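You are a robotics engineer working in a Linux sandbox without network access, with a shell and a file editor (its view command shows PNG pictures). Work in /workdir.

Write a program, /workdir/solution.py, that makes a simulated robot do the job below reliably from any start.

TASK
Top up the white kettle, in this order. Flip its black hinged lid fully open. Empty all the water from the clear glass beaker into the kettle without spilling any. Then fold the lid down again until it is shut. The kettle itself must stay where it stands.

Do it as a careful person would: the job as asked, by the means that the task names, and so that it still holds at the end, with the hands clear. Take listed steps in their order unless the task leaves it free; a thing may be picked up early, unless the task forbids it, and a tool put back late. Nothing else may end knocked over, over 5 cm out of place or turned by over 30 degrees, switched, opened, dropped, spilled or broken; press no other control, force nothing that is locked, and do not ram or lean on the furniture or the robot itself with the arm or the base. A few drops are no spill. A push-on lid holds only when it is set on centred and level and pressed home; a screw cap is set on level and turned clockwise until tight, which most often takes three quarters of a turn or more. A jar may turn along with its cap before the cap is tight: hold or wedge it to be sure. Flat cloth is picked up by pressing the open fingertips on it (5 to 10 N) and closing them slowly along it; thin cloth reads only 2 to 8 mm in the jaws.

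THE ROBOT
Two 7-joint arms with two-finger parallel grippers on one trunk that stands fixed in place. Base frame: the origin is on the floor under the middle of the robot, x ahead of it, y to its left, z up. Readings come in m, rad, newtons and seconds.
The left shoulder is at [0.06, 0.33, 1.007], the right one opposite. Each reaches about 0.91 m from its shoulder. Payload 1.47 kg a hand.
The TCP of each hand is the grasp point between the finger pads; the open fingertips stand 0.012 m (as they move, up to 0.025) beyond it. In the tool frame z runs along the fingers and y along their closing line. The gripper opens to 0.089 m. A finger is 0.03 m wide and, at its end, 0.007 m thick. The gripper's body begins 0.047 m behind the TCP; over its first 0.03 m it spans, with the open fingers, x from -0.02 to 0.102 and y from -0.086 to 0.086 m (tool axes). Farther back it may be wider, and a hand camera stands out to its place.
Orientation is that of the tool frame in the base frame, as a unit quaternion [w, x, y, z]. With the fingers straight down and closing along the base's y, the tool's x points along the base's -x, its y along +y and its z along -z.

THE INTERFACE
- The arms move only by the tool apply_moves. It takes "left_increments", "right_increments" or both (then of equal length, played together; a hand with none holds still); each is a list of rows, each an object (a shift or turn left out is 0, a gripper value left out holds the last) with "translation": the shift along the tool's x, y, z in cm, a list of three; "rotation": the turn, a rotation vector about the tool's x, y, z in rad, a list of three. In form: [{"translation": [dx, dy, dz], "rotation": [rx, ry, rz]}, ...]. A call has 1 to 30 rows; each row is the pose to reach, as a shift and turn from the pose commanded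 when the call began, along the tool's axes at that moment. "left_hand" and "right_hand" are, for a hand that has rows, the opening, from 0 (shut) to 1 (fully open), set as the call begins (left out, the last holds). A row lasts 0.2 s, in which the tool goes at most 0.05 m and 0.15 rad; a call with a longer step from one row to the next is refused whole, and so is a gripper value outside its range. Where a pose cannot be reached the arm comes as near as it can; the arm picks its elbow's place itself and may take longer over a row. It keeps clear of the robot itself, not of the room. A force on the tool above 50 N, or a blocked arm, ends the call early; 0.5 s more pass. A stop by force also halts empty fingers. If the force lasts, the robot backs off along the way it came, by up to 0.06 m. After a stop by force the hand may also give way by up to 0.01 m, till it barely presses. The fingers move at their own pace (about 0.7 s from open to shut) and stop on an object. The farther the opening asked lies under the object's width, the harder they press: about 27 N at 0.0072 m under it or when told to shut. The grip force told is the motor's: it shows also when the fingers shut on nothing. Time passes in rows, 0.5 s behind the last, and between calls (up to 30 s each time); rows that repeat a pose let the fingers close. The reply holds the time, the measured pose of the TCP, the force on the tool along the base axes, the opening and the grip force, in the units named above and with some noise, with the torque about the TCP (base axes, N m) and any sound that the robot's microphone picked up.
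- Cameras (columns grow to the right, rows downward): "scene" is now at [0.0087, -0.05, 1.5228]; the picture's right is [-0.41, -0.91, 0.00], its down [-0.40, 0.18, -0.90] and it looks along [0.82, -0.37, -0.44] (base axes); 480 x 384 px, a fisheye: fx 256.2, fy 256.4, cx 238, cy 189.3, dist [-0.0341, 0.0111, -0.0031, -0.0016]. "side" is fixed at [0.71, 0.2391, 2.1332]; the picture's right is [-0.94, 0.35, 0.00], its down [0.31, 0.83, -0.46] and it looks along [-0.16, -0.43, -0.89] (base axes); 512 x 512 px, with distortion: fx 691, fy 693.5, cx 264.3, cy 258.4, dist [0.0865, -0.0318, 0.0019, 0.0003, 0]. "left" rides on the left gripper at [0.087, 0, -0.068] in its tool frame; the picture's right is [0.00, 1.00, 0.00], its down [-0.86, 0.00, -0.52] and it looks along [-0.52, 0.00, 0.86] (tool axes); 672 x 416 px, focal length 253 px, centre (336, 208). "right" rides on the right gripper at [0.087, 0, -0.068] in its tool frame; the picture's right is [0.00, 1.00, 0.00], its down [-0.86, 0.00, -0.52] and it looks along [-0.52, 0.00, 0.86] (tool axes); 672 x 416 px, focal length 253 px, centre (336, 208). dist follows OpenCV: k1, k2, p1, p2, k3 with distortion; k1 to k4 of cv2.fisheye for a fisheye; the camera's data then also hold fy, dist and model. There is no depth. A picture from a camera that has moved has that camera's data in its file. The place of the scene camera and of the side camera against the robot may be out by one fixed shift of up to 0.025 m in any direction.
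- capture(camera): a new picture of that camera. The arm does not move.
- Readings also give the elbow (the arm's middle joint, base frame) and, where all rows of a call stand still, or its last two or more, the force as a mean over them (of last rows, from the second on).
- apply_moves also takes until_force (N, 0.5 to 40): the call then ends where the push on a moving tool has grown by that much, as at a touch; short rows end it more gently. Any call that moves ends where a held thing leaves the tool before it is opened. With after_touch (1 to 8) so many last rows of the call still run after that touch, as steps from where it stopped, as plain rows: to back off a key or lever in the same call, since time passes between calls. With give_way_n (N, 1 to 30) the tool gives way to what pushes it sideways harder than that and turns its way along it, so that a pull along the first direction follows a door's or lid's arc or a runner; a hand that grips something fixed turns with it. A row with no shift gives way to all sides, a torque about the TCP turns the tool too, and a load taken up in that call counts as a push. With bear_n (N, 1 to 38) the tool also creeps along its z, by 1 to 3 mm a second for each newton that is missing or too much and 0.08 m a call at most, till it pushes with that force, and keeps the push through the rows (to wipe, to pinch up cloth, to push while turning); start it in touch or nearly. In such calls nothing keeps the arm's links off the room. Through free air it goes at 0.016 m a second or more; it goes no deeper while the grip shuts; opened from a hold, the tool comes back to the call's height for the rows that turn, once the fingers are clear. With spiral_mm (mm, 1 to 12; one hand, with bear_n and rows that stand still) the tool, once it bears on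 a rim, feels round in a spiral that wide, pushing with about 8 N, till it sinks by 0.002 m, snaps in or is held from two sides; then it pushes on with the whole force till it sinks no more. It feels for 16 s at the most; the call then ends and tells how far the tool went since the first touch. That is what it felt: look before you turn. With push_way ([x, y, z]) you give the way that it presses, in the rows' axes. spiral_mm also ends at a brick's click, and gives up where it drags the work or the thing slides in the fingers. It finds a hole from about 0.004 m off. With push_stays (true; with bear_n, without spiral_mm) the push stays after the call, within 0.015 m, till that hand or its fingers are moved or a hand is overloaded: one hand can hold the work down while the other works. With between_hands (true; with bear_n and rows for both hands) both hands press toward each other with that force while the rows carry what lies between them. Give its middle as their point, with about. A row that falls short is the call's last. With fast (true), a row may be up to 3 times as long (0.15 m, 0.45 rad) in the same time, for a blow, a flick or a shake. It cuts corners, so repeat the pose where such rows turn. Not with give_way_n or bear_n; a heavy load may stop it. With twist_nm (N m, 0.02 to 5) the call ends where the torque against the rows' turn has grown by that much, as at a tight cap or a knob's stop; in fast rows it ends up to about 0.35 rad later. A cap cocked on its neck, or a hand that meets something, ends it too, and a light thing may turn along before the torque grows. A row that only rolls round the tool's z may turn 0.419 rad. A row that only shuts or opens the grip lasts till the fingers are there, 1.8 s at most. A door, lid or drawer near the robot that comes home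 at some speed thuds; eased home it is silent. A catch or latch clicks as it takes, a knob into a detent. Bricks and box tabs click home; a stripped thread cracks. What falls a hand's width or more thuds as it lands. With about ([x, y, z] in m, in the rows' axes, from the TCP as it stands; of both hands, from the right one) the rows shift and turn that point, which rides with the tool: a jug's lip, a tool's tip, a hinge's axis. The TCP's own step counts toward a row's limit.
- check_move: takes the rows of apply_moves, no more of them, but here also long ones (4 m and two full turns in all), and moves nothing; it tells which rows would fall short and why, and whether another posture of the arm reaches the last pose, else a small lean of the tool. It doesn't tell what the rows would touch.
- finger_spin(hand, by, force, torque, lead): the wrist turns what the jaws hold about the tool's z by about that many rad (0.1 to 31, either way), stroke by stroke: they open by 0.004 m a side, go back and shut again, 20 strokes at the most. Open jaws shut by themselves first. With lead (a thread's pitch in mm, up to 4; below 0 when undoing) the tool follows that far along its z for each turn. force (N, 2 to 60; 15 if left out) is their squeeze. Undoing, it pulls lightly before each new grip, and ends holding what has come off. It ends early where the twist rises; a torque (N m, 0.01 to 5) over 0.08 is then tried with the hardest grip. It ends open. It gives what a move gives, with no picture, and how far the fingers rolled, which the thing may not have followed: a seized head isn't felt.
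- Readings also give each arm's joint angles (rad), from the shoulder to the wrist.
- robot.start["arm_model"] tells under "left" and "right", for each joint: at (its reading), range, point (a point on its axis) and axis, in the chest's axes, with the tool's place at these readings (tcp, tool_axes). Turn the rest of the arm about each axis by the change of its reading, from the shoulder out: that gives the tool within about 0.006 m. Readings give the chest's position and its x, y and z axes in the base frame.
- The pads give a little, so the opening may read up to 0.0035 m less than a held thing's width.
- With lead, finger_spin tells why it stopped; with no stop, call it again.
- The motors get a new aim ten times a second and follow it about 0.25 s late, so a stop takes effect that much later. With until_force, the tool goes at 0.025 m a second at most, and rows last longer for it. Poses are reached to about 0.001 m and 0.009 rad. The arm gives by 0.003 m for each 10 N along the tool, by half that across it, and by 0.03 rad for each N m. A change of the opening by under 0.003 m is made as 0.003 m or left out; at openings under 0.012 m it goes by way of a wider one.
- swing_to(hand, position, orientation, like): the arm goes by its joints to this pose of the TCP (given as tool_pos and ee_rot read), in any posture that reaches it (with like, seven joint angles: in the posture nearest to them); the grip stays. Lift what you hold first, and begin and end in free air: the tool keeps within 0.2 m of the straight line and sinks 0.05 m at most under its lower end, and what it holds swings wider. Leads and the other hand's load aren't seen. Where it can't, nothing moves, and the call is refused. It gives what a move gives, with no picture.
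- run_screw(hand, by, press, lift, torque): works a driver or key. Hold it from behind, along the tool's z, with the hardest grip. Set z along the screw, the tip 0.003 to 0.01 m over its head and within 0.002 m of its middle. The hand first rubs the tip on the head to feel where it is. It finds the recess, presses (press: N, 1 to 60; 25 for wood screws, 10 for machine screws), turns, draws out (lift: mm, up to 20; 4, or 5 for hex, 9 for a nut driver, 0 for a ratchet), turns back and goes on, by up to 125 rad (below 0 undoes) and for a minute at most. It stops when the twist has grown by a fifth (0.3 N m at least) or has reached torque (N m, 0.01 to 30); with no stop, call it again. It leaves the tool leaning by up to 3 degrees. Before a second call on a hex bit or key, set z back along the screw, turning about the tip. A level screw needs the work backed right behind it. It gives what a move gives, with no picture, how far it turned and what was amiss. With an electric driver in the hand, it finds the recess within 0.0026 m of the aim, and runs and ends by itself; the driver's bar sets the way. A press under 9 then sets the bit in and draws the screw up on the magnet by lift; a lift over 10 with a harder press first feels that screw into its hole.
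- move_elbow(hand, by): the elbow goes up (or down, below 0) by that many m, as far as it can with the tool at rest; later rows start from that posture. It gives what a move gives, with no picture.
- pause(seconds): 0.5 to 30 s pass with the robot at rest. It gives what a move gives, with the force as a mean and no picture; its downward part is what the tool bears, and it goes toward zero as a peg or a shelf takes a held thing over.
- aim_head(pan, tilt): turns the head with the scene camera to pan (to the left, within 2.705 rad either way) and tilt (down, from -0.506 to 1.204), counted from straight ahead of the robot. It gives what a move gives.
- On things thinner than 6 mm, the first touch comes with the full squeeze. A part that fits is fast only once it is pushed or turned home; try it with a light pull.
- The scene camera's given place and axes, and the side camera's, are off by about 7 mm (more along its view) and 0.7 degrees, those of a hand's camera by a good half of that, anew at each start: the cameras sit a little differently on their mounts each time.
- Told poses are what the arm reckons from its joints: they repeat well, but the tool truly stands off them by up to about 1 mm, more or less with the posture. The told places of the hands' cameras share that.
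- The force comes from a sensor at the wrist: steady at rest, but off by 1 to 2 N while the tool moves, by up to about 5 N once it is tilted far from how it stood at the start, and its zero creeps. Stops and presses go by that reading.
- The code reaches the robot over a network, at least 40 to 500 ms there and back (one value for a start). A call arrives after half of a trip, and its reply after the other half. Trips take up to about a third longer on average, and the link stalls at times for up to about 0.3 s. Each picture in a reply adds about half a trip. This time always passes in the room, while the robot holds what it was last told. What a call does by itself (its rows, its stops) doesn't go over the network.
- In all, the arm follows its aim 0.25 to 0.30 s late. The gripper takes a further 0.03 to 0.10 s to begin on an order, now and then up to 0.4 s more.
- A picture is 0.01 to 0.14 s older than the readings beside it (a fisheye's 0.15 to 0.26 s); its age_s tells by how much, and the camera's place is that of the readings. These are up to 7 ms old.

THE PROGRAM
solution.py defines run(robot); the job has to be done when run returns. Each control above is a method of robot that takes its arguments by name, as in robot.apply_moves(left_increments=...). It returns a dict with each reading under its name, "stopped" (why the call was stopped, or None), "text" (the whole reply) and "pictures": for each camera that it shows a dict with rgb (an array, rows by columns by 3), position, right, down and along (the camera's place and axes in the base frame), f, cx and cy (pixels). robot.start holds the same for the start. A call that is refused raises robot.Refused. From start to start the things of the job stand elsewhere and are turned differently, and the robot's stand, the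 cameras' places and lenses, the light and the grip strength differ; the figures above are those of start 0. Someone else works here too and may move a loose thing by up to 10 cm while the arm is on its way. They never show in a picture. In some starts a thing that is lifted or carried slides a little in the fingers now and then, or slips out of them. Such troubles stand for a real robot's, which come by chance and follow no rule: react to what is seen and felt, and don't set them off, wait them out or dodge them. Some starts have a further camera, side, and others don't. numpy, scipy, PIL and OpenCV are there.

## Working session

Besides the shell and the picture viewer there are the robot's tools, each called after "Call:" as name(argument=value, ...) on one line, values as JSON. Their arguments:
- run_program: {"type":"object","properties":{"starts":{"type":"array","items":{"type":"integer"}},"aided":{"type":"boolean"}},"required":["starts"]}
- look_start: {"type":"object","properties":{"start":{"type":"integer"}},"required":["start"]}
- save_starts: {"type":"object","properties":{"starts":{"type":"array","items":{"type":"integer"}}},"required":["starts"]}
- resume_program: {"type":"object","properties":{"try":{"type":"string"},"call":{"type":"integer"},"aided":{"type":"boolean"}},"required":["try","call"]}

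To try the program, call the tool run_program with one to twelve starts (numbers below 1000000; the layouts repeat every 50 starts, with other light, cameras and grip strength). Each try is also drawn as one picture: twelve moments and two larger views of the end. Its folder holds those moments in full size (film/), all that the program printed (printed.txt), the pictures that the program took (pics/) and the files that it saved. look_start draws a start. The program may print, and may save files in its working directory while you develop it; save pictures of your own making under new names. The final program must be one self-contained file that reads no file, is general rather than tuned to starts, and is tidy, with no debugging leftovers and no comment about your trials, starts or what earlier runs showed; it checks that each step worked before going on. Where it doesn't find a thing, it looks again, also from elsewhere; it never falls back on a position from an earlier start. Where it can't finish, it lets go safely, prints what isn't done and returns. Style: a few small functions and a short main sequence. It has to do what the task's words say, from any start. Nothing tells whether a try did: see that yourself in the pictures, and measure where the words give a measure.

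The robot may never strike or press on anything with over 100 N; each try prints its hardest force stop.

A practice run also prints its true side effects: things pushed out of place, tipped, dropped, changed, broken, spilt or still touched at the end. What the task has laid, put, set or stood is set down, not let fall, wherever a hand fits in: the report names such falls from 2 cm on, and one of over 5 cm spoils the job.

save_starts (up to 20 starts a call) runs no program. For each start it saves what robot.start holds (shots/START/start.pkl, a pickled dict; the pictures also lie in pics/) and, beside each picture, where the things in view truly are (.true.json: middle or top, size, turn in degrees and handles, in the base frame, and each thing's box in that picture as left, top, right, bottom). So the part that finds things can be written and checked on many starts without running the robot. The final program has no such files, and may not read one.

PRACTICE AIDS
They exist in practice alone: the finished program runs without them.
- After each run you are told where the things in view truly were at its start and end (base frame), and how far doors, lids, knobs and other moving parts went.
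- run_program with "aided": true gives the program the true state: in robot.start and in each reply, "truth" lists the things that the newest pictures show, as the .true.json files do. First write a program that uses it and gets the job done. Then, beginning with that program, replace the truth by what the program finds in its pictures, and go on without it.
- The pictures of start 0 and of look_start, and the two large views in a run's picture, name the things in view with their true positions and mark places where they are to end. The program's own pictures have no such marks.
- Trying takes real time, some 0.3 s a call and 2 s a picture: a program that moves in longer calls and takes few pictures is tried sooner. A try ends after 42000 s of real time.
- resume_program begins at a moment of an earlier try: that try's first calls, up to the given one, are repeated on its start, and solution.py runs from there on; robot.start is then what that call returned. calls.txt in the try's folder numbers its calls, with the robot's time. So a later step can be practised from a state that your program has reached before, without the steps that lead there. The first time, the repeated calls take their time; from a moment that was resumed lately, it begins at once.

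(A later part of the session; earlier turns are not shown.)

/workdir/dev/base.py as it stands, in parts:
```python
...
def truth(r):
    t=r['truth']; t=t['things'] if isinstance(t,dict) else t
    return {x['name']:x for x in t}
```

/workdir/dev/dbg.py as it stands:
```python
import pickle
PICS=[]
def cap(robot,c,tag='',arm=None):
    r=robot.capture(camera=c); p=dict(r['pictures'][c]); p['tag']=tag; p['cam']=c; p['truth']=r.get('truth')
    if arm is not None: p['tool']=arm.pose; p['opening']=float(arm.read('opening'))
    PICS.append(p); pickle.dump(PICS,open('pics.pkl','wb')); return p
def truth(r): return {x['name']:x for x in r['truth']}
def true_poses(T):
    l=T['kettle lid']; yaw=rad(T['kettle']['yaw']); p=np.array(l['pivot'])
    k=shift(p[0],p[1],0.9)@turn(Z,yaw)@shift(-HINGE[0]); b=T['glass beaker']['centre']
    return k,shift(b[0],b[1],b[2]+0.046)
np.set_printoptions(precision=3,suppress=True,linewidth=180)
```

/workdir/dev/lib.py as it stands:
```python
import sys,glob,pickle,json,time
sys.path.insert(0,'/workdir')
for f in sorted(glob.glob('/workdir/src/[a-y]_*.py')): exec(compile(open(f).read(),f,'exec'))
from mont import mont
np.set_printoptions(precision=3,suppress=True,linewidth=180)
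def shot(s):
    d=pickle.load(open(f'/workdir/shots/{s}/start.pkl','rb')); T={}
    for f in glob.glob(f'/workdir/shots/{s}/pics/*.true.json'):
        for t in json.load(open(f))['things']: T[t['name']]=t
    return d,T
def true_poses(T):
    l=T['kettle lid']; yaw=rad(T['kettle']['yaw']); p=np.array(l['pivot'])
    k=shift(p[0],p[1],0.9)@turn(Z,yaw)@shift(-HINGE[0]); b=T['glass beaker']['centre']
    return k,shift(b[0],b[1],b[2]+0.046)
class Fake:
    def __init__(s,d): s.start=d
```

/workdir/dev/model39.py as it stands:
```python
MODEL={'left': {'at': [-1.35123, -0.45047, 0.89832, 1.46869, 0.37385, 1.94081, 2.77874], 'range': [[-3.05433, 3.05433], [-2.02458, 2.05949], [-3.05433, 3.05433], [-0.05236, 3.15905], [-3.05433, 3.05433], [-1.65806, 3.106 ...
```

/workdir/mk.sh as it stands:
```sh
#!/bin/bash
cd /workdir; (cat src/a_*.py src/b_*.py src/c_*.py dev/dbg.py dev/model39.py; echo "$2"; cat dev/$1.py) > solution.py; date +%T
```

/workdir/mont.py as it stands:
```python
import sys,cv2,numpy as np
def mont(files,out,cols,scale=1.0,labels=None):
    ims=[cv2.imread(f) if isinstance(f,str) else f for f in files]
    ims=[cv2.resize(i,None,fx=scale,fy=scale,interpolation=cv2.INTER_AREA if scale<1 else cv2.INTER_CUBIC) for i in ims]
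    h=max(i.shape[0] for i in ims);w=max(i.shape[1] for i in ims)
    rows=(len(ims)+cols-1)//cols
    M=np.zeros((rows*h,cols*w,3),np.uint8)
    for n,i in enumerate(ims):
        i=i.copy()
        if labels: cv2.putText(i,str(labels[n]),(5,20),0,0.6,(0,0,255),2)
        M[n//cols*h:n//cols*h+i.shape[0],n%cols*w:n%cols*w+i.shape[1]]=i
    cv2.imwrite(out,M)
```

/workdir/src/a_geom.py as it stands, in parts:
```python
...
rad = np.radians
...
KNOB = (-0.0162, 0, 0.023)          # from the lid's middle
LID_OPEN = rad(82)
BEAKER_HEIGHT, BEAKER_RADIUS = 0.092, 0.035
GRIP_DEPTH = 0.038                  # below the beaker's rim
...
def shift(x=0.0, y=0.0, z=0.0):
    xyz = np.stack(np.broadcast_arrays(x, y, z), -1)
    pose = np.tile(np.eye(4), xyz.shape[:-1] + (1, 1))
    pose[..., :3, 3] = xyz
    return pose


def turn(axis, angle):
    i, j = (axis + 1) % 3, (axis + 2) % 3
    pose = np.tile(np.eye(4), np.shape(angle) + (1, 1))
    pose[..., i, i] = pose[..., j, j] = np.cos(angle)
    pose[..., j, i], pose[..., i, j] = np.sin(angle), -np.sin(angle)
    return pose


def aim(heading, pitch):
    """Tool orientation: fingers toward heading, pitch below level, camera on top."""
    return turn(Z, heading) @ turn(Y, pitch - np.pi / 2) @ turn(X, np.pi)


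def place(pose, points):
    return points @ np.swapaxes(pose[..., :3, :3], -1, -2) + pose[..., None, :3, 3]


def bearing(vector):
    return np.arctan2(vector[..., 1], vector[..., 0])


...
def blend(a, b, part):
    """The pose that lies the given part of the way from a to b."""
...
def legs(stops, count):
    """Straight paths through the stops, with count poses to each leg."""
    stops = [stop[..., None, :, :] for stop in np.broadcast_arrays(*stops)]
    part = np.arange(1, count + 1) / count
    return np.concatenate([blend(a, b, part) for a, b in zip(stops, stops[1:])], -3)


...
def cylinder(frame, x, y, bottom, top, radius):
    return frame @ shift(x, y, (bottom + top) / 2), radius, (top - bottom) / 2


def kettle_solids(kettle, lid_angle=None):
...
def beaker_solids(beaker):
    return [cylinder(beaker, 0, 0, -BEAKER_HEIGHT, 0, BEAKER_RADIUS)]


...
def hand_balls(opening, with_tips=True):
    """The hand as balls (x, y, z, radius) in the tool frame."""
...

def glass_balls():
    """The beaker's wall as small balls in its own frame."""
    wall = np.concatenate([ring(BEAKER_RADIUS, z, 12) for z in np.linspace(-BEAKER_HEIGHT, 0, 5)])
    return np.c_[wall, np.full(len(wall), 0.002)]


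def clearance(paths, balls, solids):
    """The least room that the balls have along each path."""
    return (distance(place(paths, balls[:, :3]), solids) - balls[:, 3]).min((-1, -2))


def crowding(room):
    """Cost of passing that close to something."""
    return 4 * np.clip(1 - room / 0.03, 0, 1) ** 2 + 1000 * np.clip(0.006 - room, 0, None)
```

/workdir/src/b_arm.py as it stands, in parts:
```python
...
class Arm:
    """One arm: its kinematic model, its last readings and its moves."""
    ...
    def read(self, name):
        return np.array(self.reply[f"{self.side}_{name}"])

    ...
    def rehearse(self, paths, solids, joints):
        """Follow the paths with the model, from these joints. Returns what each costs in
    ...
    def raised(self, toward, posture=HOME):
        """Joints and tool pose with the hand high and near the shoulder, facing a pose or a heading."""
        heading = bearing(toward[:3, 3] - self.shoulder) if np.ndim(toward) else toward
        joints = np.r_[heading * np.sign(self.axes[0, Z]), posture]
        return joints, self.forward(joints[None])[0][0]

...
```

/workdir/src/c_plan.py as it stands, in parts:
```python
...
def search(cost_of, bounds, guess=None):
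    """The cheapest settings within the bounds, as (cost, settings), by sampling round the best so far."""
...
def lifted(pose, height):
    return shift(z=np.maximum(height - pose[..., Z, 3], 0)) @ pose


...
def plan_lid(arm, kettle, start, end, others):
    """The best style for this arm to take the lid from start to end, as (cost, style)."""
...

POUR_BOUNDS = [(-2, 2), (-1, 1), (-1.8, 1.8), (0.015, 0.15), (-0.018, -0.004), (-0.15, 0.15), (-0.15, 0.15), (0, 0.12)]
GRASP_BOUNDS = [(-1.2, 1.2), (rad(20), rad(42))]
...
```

View /workdir/runs/015_start29/film.png

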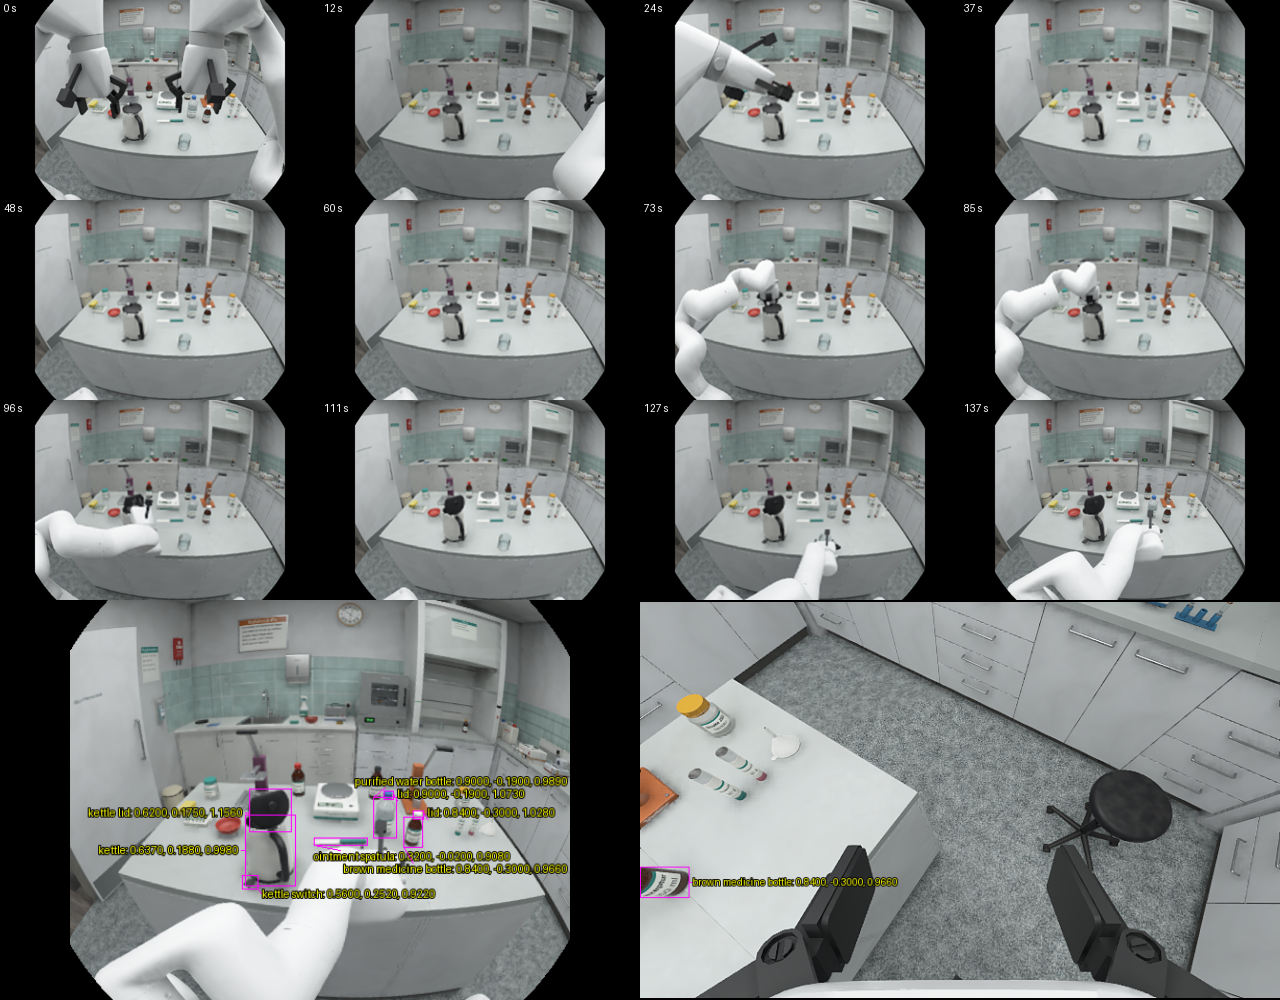

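```bash
cd /workdir; export OMP_NUM_THREADS=1; cat >> dev/lib.py <<'EOF'
def load(run):
    P=pickle.load(open(glob.glob(f'/workdir/runs/{run}/pics.pkl')[0],'rb')); T={}
    s=int(glob.glob(f'/workdir/runs/{run}')[0].split('start')[-1])
    if s%50<40: T=shot(s%50)[1]
    for p in P:
        T=dict(T); T.update({t['name']:t for t in p['truth'] or []}); p['T']=T; p['K'],p['B']=true_poses(T); p['lid']=rad(T['kettle lid']['now'])
    return P
def proj(p,X):
    d=np.asarray(X)-p['position']; x=d@p['right'];y=d@p['down'];z=d@p['along']
    return np.stack([p['cx']+p['f']*x/z,p['cy']+p['f']*y/z],-1)
def rect(p,frame,xs,ys):
    """picture resampled on the plane z=0 of frame"""
    g=np.stack(np.meshgrid(xs,ys),-1); pts=place(frame,np.c_[g.reshape(-1,2),np.zeros(g[...,0].size)]); uv=proj(p,pts).reshape(g.shape).astype(np.float32)-0.5
    return cv2.remap(p['rgb'][:,:,::-1].copy(),uv[...,0],uv[...,1],cv2.INTER_CUBIC)
EOF
python3 -c "
exec(open('dev/lib.py').read())
C=[]
for r in sorted(glob.glob('runs/01[45]_*')):
    for p in load(r[5:]):
        if abs(p['lid'])>0.01: continue
        c=np.linalg.inv(p['K'])@np.r_[p['position'],1]; v=c[:3]-(0.1,0,0.17); uv=proj(p,place(p['K'],np.array([[0.1,0,0.17]])))[0]
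        if 60<uv[0]<610 and 40<uv[1]<230: C.append((abs(v[1])/np.linalg.norm(v)**2,r,p))
C.sort(key=lambda c:-c[0]); ims=[]
for _,r,p in C[:6]:
    xs=np.arange(-0.1,0.16,0.0005); zs=np.arange(0.25,-0.01,-0.0005); im=rect(p,p['K']@turn(X,np.pi/2),xs,zs)
    for x in np.arange(-0.1,0.16,0.02): cv2.line(im,(int((x+0.1)/0.0005),0),(int((x+0.1)/0.0005),520),(0,0,255) if abs(x)<1e-6 else (0,200,255),1)
    for z in np.arange(0,0.25,0.02): cv2.line(im,(0,int((0.25-z)/0.0005)),(520,int((0.25-z)/0.0005)),(0,0,255) if abs(z-0.2)<1e-6 else (0,200,255),1)
    ims.append(im)
mont(ims,'v/m.png',3,1,[c[1][5:]+c[2]['tag'] for c in C[:6]])
"
cat > dev/e8.py <<'EOF'
def run(robot):
    robot.start.setdefault('arm_model',MODEL)
    print(robot.pause(seconds=0.5)['left_wrist_force'])
    for c in('right','scene'):
        T=truth(robot.capture(camera=c)); print(T.get('kettle'),T.get('kettle lid'))
EOF
./mk.sh e8 ""
```

```text
22:02:00
```

View /workdir/v/m.png

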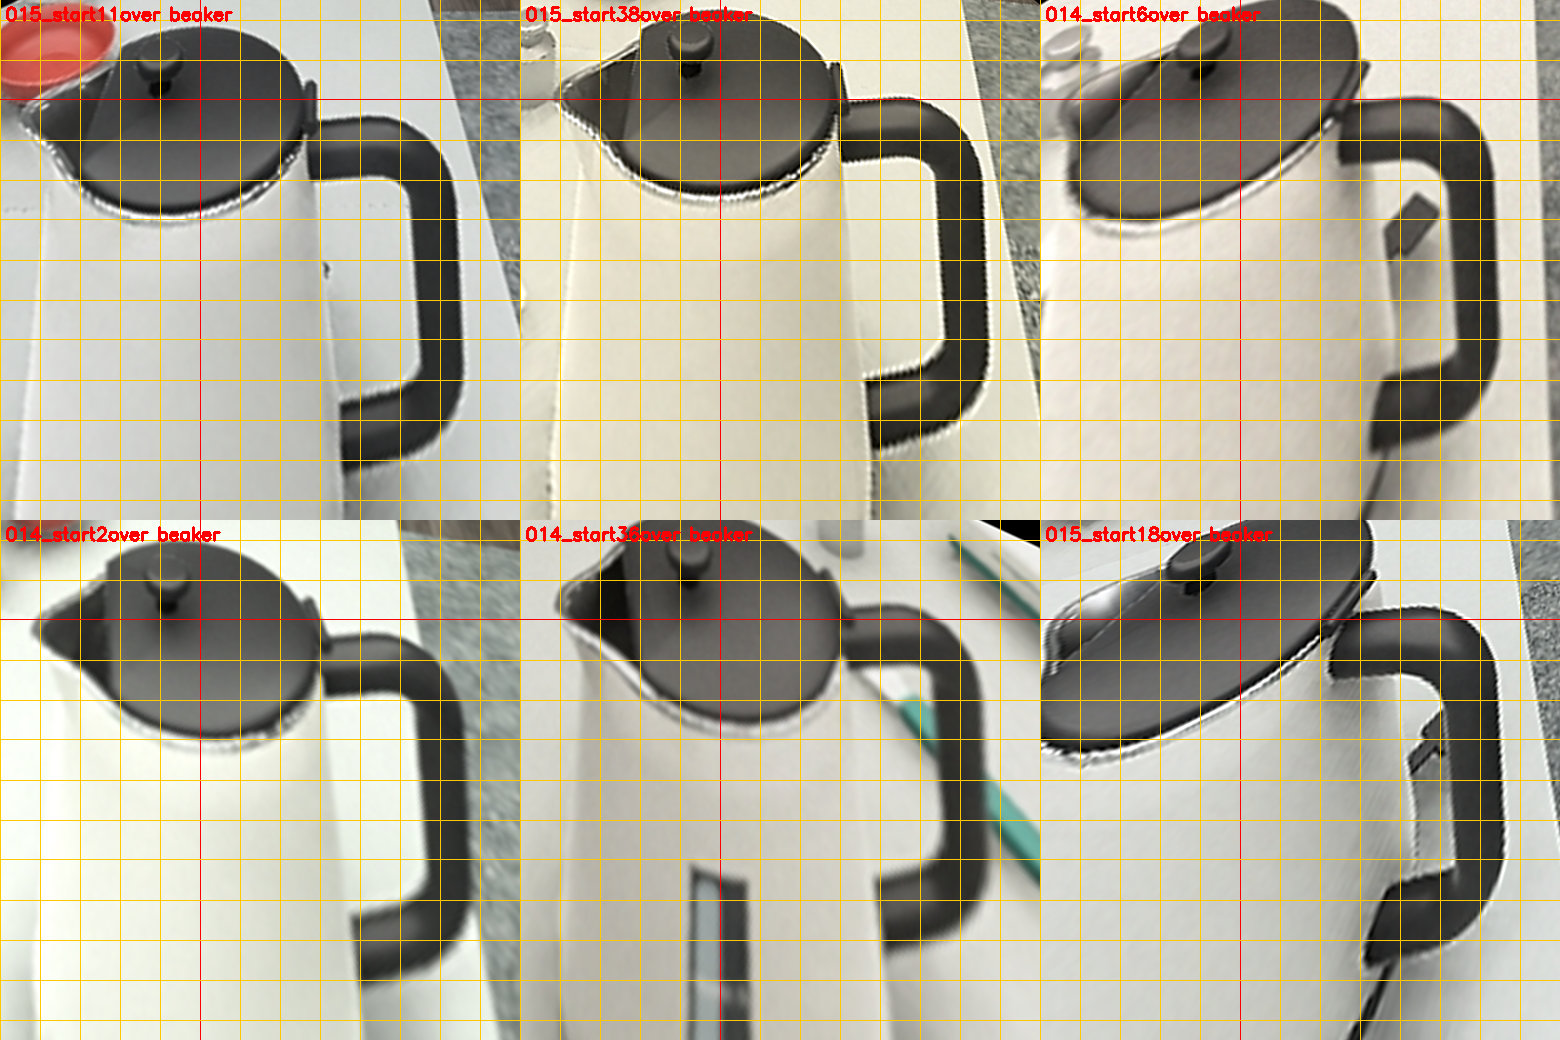

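Call:
resume_program(try="runs/015_start10", call=53, aided=true)

```text
start 10: the program ran to its end; ended at 81 s after 3 calls; force stops 0; side effects: kettle lid is still touched; picture: runs/016_start10/film.png
truly, at the start (base frame, m): kettle lid middle [0.667, 0.202, 1.099], turned to -0.0 degrees (shut 0.0, open 82.0); glass beaker middle [0.64, -0.218, 0.946], turned 94.0 degrees; kettle middle [0.66, 0.175, 0.998], turned -102.0 degrees
truly, at the end (base frame, m): kettle lid middle [0.665, 0.201, 1.102], turned to 0.2 degrees (shut 0.0, open 82.0); glass beaker middle [0.64, -0.218, 0.946], turned 94.0 degrees; kettle middle [0.66, 0.178, 1.0], turned -102.0 degrees; kettle switch middle [0.561, 0.179, 0.923], turned to 0.0 degrees (shut 0.0, open 14.0); test weight middle [0.93, 0.329, 0.932], turned 90.0 degrees; weighing dish middle [0.905, 0.43, 0.918], turned 90.0 degrees; ointment spatula middle [0.87, -0.02, 0.908], turned 95.0 degrees
truly, parts that move: kettle lid turns from 0 (shut) to 82 (open) degrees: -0 at the start, -0 to 0.2 on the way, 0.2 at the end; kettle switch turns from 0 (shut) to 14 (open) degrees: -0 at the start, -0 to -0 on the way, 0 at the end
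[0.2, 0.0, -16.4]
{'name': 'kettle', 'centre': [0.66, 0.178, 1.0], 'size': [0.219, 0.156, 0.196], 'yaw': -102.0, 'tilt': 3, 'foot_top_z': [0.897, 1.103], 'handles': [[0.64, 0.086, 1.01]]} {'name': 'kettle lid', 'centre': [0.665, 0.201, 1.102], 'handles': [[0.668, 0.215, 1.127]], 'moves': 'turns', 'axis': [0.98, -0.21, 0.0], 'pivot': [0.652, 0.144, 1.099], 'now': 0.2, 'shut_open': [0.0, 82.0]}
{'name': 'kettle', 'centre': [0.66, 0.178, 1.0], 'size': [0.219, 0.156, 0.196], 'yaw': -102.0, 'tilt': 3, 'foot_top_z': [0.897, 1.103], 'handles': [[0.64, 0.086, 1.01]]} {'name': 'kettle lid', 'centre': [0.665, 0.201, 1.102], 'handles': [[0.668, 0.215, 1.127]], 'moves': 'turns', 'axis': [0.98, -0.21, 0.0], 'pivot': [0.652, 0.144, 1.099], 'now': 0.2, 'shut_open': [0.0, 82.0]}
```

```bash
cd /workdir; export OMP_NUM_THREADS=1; python3 - <<'EOF'
s=open('src/c_plan.py').read()
s=s.replace('''POUR_BOUNDS =''','''PRESS_BOUNDS = [(-1.3, 1.3), (0.1, 1.2), (0.05, 0.6)]


def press_route(arm, home, kettle, style):
    """The stops from home till the shut fingertips lie on top of the kettle's handle."""
    facing, pitch, detour = style
    top = (kettle @ shift(*HANDLE_TOP))[:3, 3]
    press = shift(*top) @ aim(bearing(top - arm.shoulder) + facing, pitch) @ shift(0.015, 0, -0.025)
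    return [home, blend(lifted(press, 1.22), home, detour), shift(z=0.04) @ press, press]


def plan_press(arm, kettle, others):
    """The best style for this arm to hold the kettle down and leave the knob free, as (cost, style)."""
    joints, home = arm.raised(kettle)
    solids = kettle_solids(kettle, 0) + others

    def cost_of(style):
        come = legs(press_route(arm, home, kettle, style), 4)
        room = np.minimum(clearance(come[:, :8], hand_balls(0), solids), clearance(come, hand_balls(0, False), solids))
        from_knob = clearance(come[:, -1:], hand_balls(0, False), [cylinder(kettle, KNOB[0], 0, 0.2, 0.5, 0.05)])
        return arm.rehearse(come, solids, joints) + crowding(room + 0.01) + crowding(from_knob) + 0.3 * style[0] ** 2

    return search(cost_of, PRESS_BOUNDS)


def plan_two_hands(puller, presser, kettle, others):
    """The best styles to undo the catch with one arm while the other holds the kettle down."""
    press_cost, press_style = plan_press(presser, kettle, others)
    press = press_route(presser, presser.raised(kettle)[1], kettle, press_style)[-1]
    pull_cost, pull_style = plan_lid(puller, kettle, 0, LID_FREE, others + hand_solids(press))
    return press_cost + pull_cost, pull_style, press_style


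POUR_BOUNDS =''',1)
open('src/c_plan.py','w').write(s)
s=open('src/a_geom.py').read()
s=s.replace('''LID_OPEN = rad(82)
''','''HANDLE_TOP = (0.085, 0, 0.196)
LID_FREE, LID_OPEN = rad(11), rad(82)    # clear of the catch, and at the stop
''')
s=s.replace('''def glass_balls():''','''def hand_solids(tool):
    """A shut hand, with a wide berth: fingers, body and camera."""
    return [cylinder(tool, *size) for size in [(0, 0, -0.03, 0.03, 0.035), (0, 0, -0.32, -0.03, 0.075),
                                               (0.08, 0, -0.125, -0.035, 0.045)]]


def glass_balls():''')
open('src/a_geom.py','w').write(s)
EOF
cat > dev/ttwo.py <<'EOF'
exec(open('/workdir/dev/lib.py').read())
for s in range(int(sys.argv[1]),40,2):
    d,T=shot(s); K,B=true_poses(T); out=f'{s:2d} yaw {T["kettle"]["yaw"]:4.0f} y {K[1,3]:.2f} '
    t=time.time(); arms=[Arm(Fake(d),x) for x in('left','right')]
    for p,q in(arms,arms[::-1]):
        c,a,b=plan_two_hands(p,q,K,beaker_solids(B)); out+=f'| pull {p.side[0]} {c:5.1f} {np.degrees(a[:3]).round()} {np.degrees(b[:2]).round()}'
    print(out,f'{time.time()-t:.0f}',flush=True)
EOF
(python3 dev/ttwo.py 0 > /tmp/a0 &  python3 dev/ttwo.py 1 > /tmp/a1; wait); sort -n /tmp/a0 /tmp/a1
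```

```text
 0 yaw   25 y -0.14 | pull l   2.8 [-8.  7.  8.] [-74.  22.]| pull r   0.2 [-18.  29.  29.] [-41.  30.] 5
 1 yaw   -4 y 0.08 | pull l   1.4 [-2. 31. 31.] [54. 17.]| pull r   1.9 [66. 31. 31.] [-66.  23.] 5
 2 yaw  163 y 0.13 | pull l   5.7 [86.  2.  9.] [ 2. 41.]| pull r   0.6 [-86.  13.  15.] [ 3. 42.] 5
 3 yaw   92 y -0.07 | pull l  34.1 [-51.  10.   7.] [-43.  30.]| pull r   0.0 [-24.  27.  27.] [ 2. 41.] 5
 4 yaw   69 y 0.25 | pull l  23.3 [ 8. 22. 22.] [-48.   8.]| pull r   0.2 [-10.  25.  25.] [-33.  29.] 5
 5 yaw  -82 y 0.19 | pull l   0.0 [28. 30. 30.] [-1. 41.]| pull r  69.0 [60.  0.  5.] [40. 29.] 5
 6 yaw -168 y -0.08 | pull l   1.1 [88.  8.  6.] [-2. 42.]| pull r   2.8 [-92.   3.  18.] [-1. 41.] 5
 7 yaw  162 y 0.02 | pull l   1.8 [88. 10.  3.] [ 1. 41.]| pull r   0.0 [-72.  23.  24.] [ 3. 42.] 5
 8 yaw  105 y -0.01 | pull l  46.9 [-54.   0.  25.] [-34.  30.]| pull r   0.0 [-43.  24.  24.] [ 1. 41.] 5
 9 yaw   29 y -0.09 | pull l   3.5 [-2.  9.  5.] [-73.  17.]| pull r   0.2 [ 2. 34. 34.] [-41.  29.] 5
10 yaw -102 y 0.20 | pull l   0.0 [48. 25. 24.] [-0. 42.]| pull r 110.2 [199.  17.  48.] [26. 39.] 5
11 yaw -179 y 0.13 | pull l   1.0 [87. 10.  9.] [-0. 42.]| pull r   3.8 [-92.  17.   0.] [ 1. 42.] 5
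12 yaw   30 y 0.22 | pull l  33.3 [-18.  29.  29.] [55.  6.]| pull r   0.5 [14. 32. 32.] [-66.  32.] 5
13 yaw   79 y -0.02 | pull l  13.7 [-26.  11.  25.] [-64.  36.]| pull r   0.0 [-2. 34. 34.] [-2. 41.] 5
14 yaw   27 y 0.11 | pull l   7.4 [-18.  35.  35.] [59. 11.]| pull r   0.4 [ 8. 35. 35.] [-58.  32.] 5
15 yaw -152 y -0.01 | pull l   0.0 [77. 21. 23.] [-2. 42.]| pull r   8.1 [-98.   5.  12.] [-1. 41.] 5
16 yaw  100 y -0.16 | pull l  79.1 [-207.   27.   58.] [-32.  36.]| pull r   0.0 [-18.  23.  23.] [-0. 42.] 5
17 yaw  -78 y 0.64 | pull l   1.9 [37. 95. 95.] [-0. 13.]| pull r  98.2 [101.   7.  27.] [45. 42.] 5
18 yaw -148 y -0.04 | pull l   0.0 [72. 24. 26.] [ 2. 42.]| pull r  15.1 [-99.   0.  26.] [ 4. 40.] 5
19 yaw   90 y 0.11 | pull l   1.1 [-31.  12.  11.] [-47.  19.]| pull r   0.0 [-20.  35.  36.] [-7. 41.] 5
20 yaw  163 y 0.23 | pull l  18.0 [107.   0.  24.] [ 6. 33.]| pull r   3.8 [-95.  12.  12.] [-3. 42.] 5
21 yaw  106 y -0.05 | pull l  75.6 [147.  28.  32.] [-32.  34.]| pull r   0.0 [-45.  24.  24.] [ 1. 42.] 5
22 yaw  -87 y 0.15 | pull l   0.0 [33. 24. 24.] [-1. 41.]| pull r  71.0 [57.  0. 19.] [38. 30.] 5
23 yaw  104 y -0.18 | pull l  95.1 [-200.   24.   21.] [-26.  38.]| pull r   0.0 [-48.  26.  26.] [-0. 42.] 5
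24 yaw  -73 y -0.00 | pull l   0.0 [19. 33. 33.] [16. 40.]| pull r   1.4 [33. 11.  3.] [54. 21.] 5
25 yaw  109 y 0.24 | pull l   0.9 [-31.  22.  23.] [-43.   7.]| pull r   0.1 [-29.  29.  32.] [-0. 40.] 5
26 yaw   83 y 0.13 | pull l   4.8 [-26.   3.   4.] [-38.   9.]| pull r   0.0 [-28.  27.  27.] [-17.  40.] 5
27 yaw -114 y 0.18 | pull l   0.0 [48. 25. 25.] [ 2. 42.]| pull r  70.9 [218.  25.  55.] [20. 40.] 5
28 yaw  -69 y 0.37 | pull l   0.1 [ 8. 32. 32.] [-8. 27.]| pull r 101.7 [49.  3. 11.] [37. 30.] 5
29 yaw -145 y 0.21 | pull l   0.0 [74. 24. 23.] [-2. 42.]| pull r  48.7 [229.  14.  37.] [-2. 41.] 5
30 yaw  178 y -0.01 | pull l   0.7 [87. 10. 11.] [ 0. 42.]| pull r   0.5 [-86.  13.   9.] [ 1. 42.] 5
31 yaw   49 y 0.13 | pull l  16.9 [ 6. 17. 17.] [-60.   8.]| pull r   0.2 [ 2. 37. 37.] [-40.  30.] 5
32 yaw  164 y 0.17 | pull l  15.7 [100.   1.   4.] [ 2. 41.]| pull r   1.0 [-88.  23.  23.] [-2. 42.] 5
33 yaw   23 y 0.25 | pull l  46.1 [-58.  29.  29.] [45.  7.]| pull r   1.0 [20. 21. 21.] [-64.  25.] 5
34 yaw  -23 y 0.30 | pull l   0.3 [15. 41. 41.] [36. 13.]| pull r   2.1 [34.  3.  0.] [74. 30.] 5
35 yaw  107 y 0.00 | pull l  49.8 [-55.   0.   0.] [-34.  32.]| pull r   0.0 [-44.  23.  26.] [ 1. 42.] 5
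36 yaw  -14 y -0.11 | pull l   0.7 [-19.  35.  35.] [65. 27.]| pull r   4.8 [50. 27. 27.] [-49.  14.] 5
37 yaw  144 y 0.19 | pull l  55.7 [121.  17.  26.] [-11.  39.]| pull r   0.2 [-71.  22.  19.] [-2. 42.] 5
38 yaw  170 y 0.06 | pull l   4.3 [97.  0.  8.] [ 1. 42.]| pull r   2.7 [-92.   2.  13.] [ 3. 42.] 5
39 yaw   42 y -0.07 | pull l   2.3 [-20.  12.   8.] [-71.  16.]| pull r   0.1 [-16.  29.  29.] [-33.  34.] 5
```

```bash
cd /workdir; export OMP_NUM_THREADS=1; python3 -c "
exec(open('dev/lib.py').read())
ims=[]
for r in ('014_start0','014_start7','015_start22'):
    P=load(r)
    for side in('left','right'):
        V=[p for p in P if p['tag']=='survey' and p['cam']==side]; p=V[0]
        if r=='014_start0':
            print(p['f'],p['cx'],p['cy'],p['opening'],(np.linalg.inv(p['tool'])@np.r_[p['position'],1])[:3],p['tool'][:3,:3].T@p['along'],p['age_s'])
        m=np.max([v['rgb'] for v in V],0)[:,:,::-1]; m=(255*(m/255.)**0.6).astype(np.uint8); z=3
        m=cv2.resize(m,None,fx=z,fy=z,interpolation=cv2.INTER_CUBIC); y=p['opening']/2
        for sg in(-1,1):
            for a,b in(((0.015,y,0.012),(-0.015,y,0.012)),((-0.015,y,0.012),(-0.015,y,-0.026)),((0.015,y+0.007,0.012),(0.015,y+0.007,-0.026)),((0.015,y,0.012),(0.015,y+0.007,0.012))):
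                for q in proj(p,place(p['tool'],np.linspace(a,b,8)*(1,sg,1))): cv2.circle(m,tuple(np.round(q*z-0.5).astype(int)),2,(0,0,255),-1)
        ims.append(np.hstack([m[230*z:400*z,120*z:270*z],m[230*z:400*z,402*z:552*z]]))
mont(ims,'v/m.png',2,1)
"
```

```text
252.7 336.0 208.0 0.0888 [ 0.088 -0.001 -0.067] [-0.517  0.     0.856] 0.038
252.7 336.0 208.0 0.0888 [ 0.087  0.001 -0.068] [-0.516 -0.003  0.856] 0.019
```

View /workdir/v/m.png

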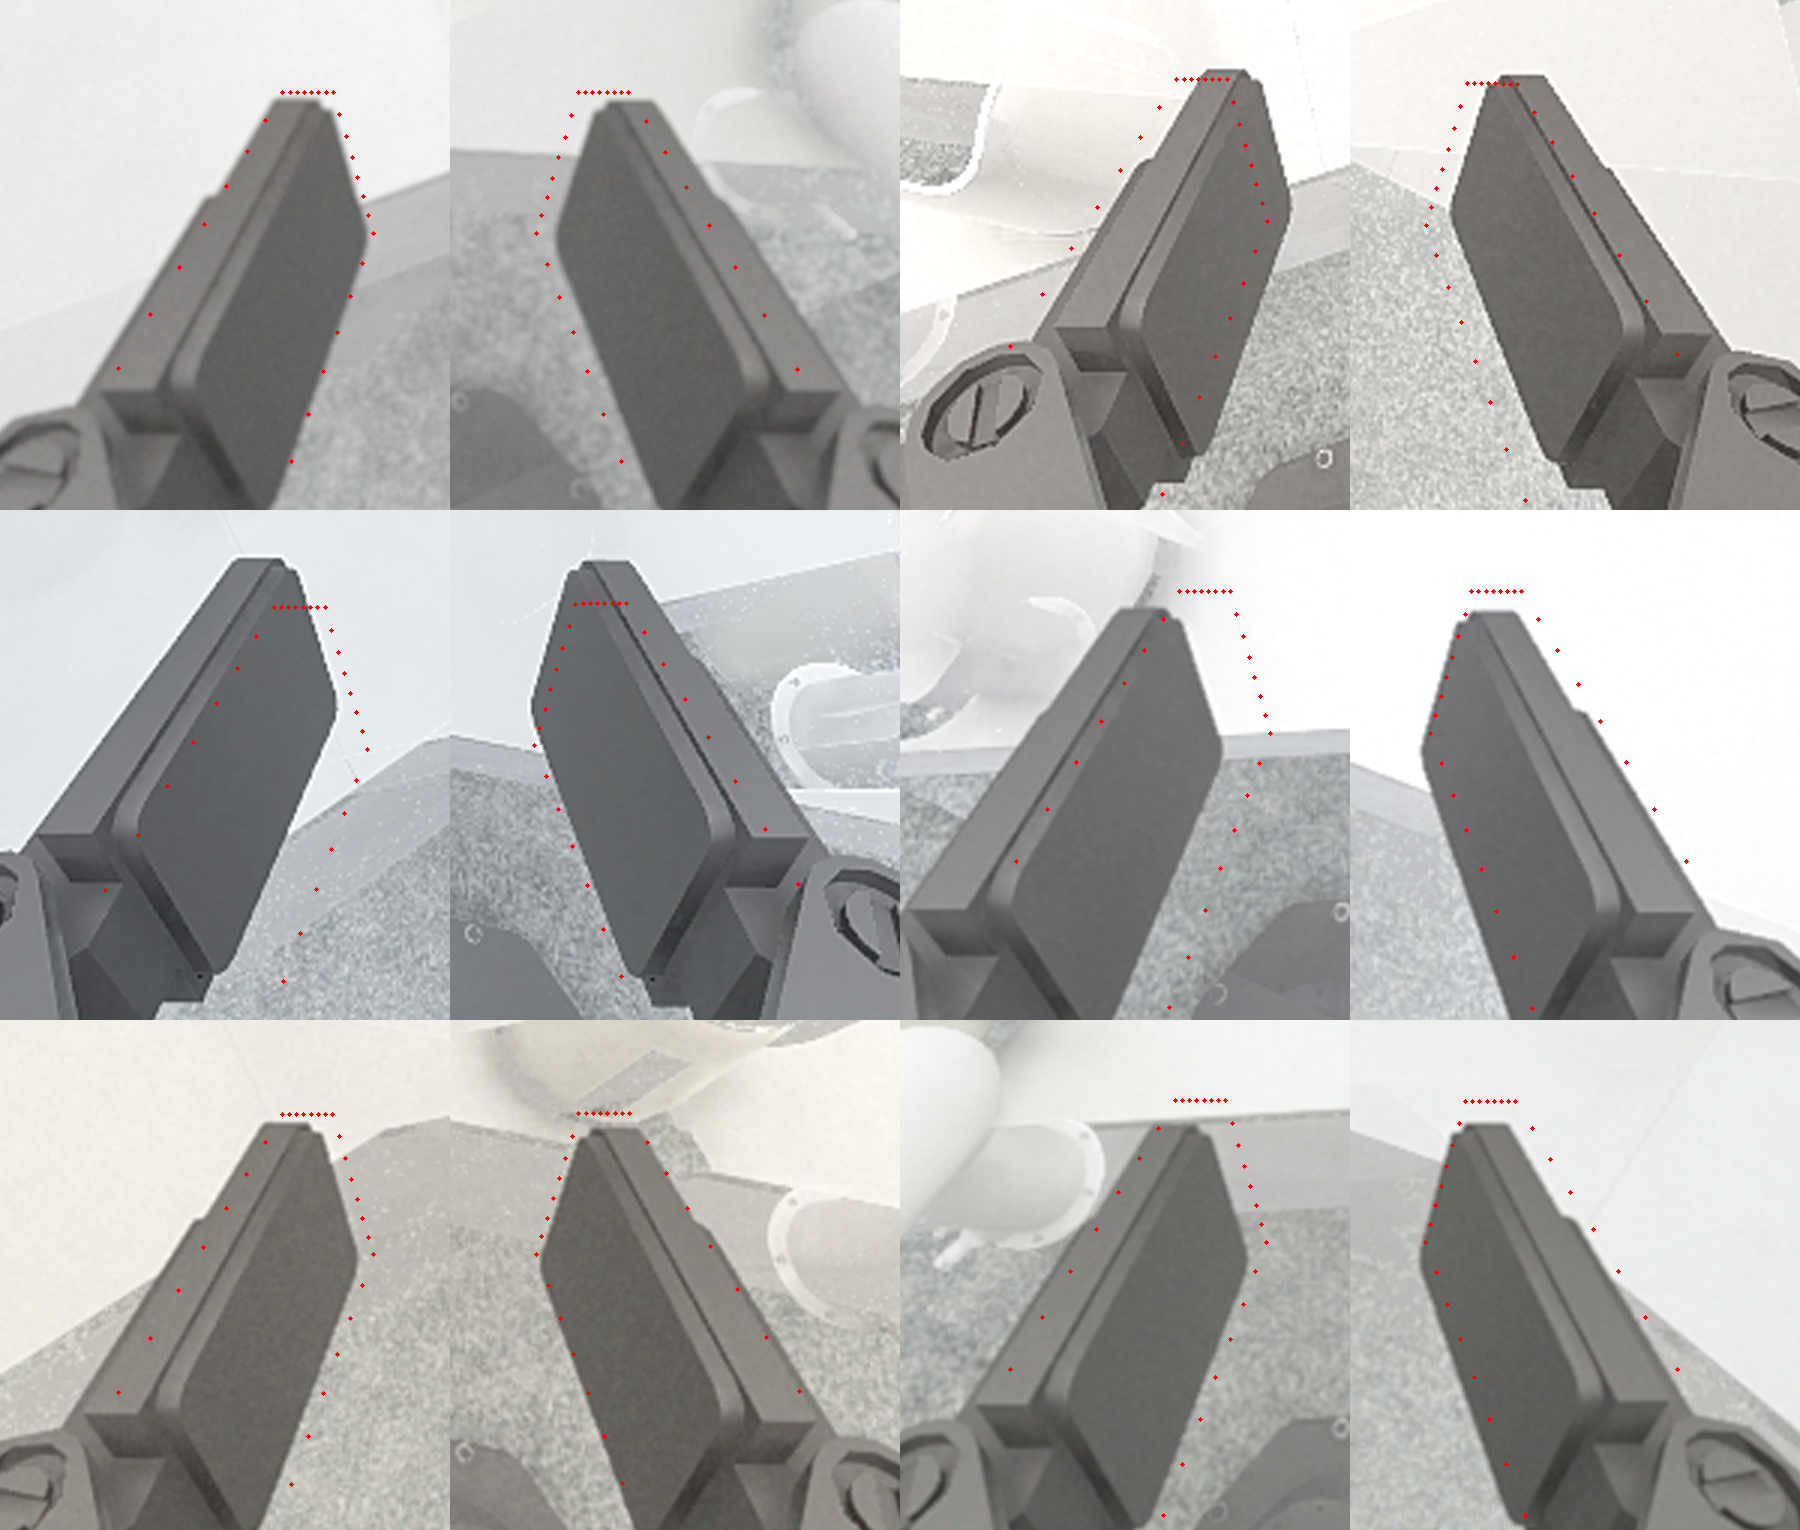

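```bash
cd /workdir; export OMP_NUM_THREADS=1; cat >> dev/lib.py <<'EOF'
def crop(p,X,size,out=160,stretch=True):
    u=proj(p,X); half=size*p['f']/((X-p['position'])@p['along']); z=out/2/half
    M=np.array([[z,0,-z*(u[0]-0.5-half)],[0,z,-z*(u[1]-0.5-half)]]); im=cv2.warpAffine(p['rgb'][:,:,::-1].copy(),M,(out,out),flags=cv2.INTER_CUBIC)
    if stretch:
        w=np.percentile(im.reshape(-1,3),70,axis=0)+1; im=np.clip((im/w-0.55)/0.55*255,0,255).astype(np.uint8)
    return im,M
RUNS=[r[14:] for r in sorted(glob.glob('/workdir/runs/01[345]_*'))]
EOF
python3 -c "
exec(open('dev/lib.py').read())
ims=[];lab=[]
for r in RUNS[2:14]:
    P=load(r)
    for p in P:
        if p['tag'] in('survey','over beaker','home beaker','near beaker','released'):
            ims.append(crop(p,p['B'][:3,3]-(0,0,0.046),0.085)[0]); lab.append(r[9:] if len(ims)%11==1 else '')
mont(ims,'v/m.png',11,1,lab)
"
```

```text
(no output)
```

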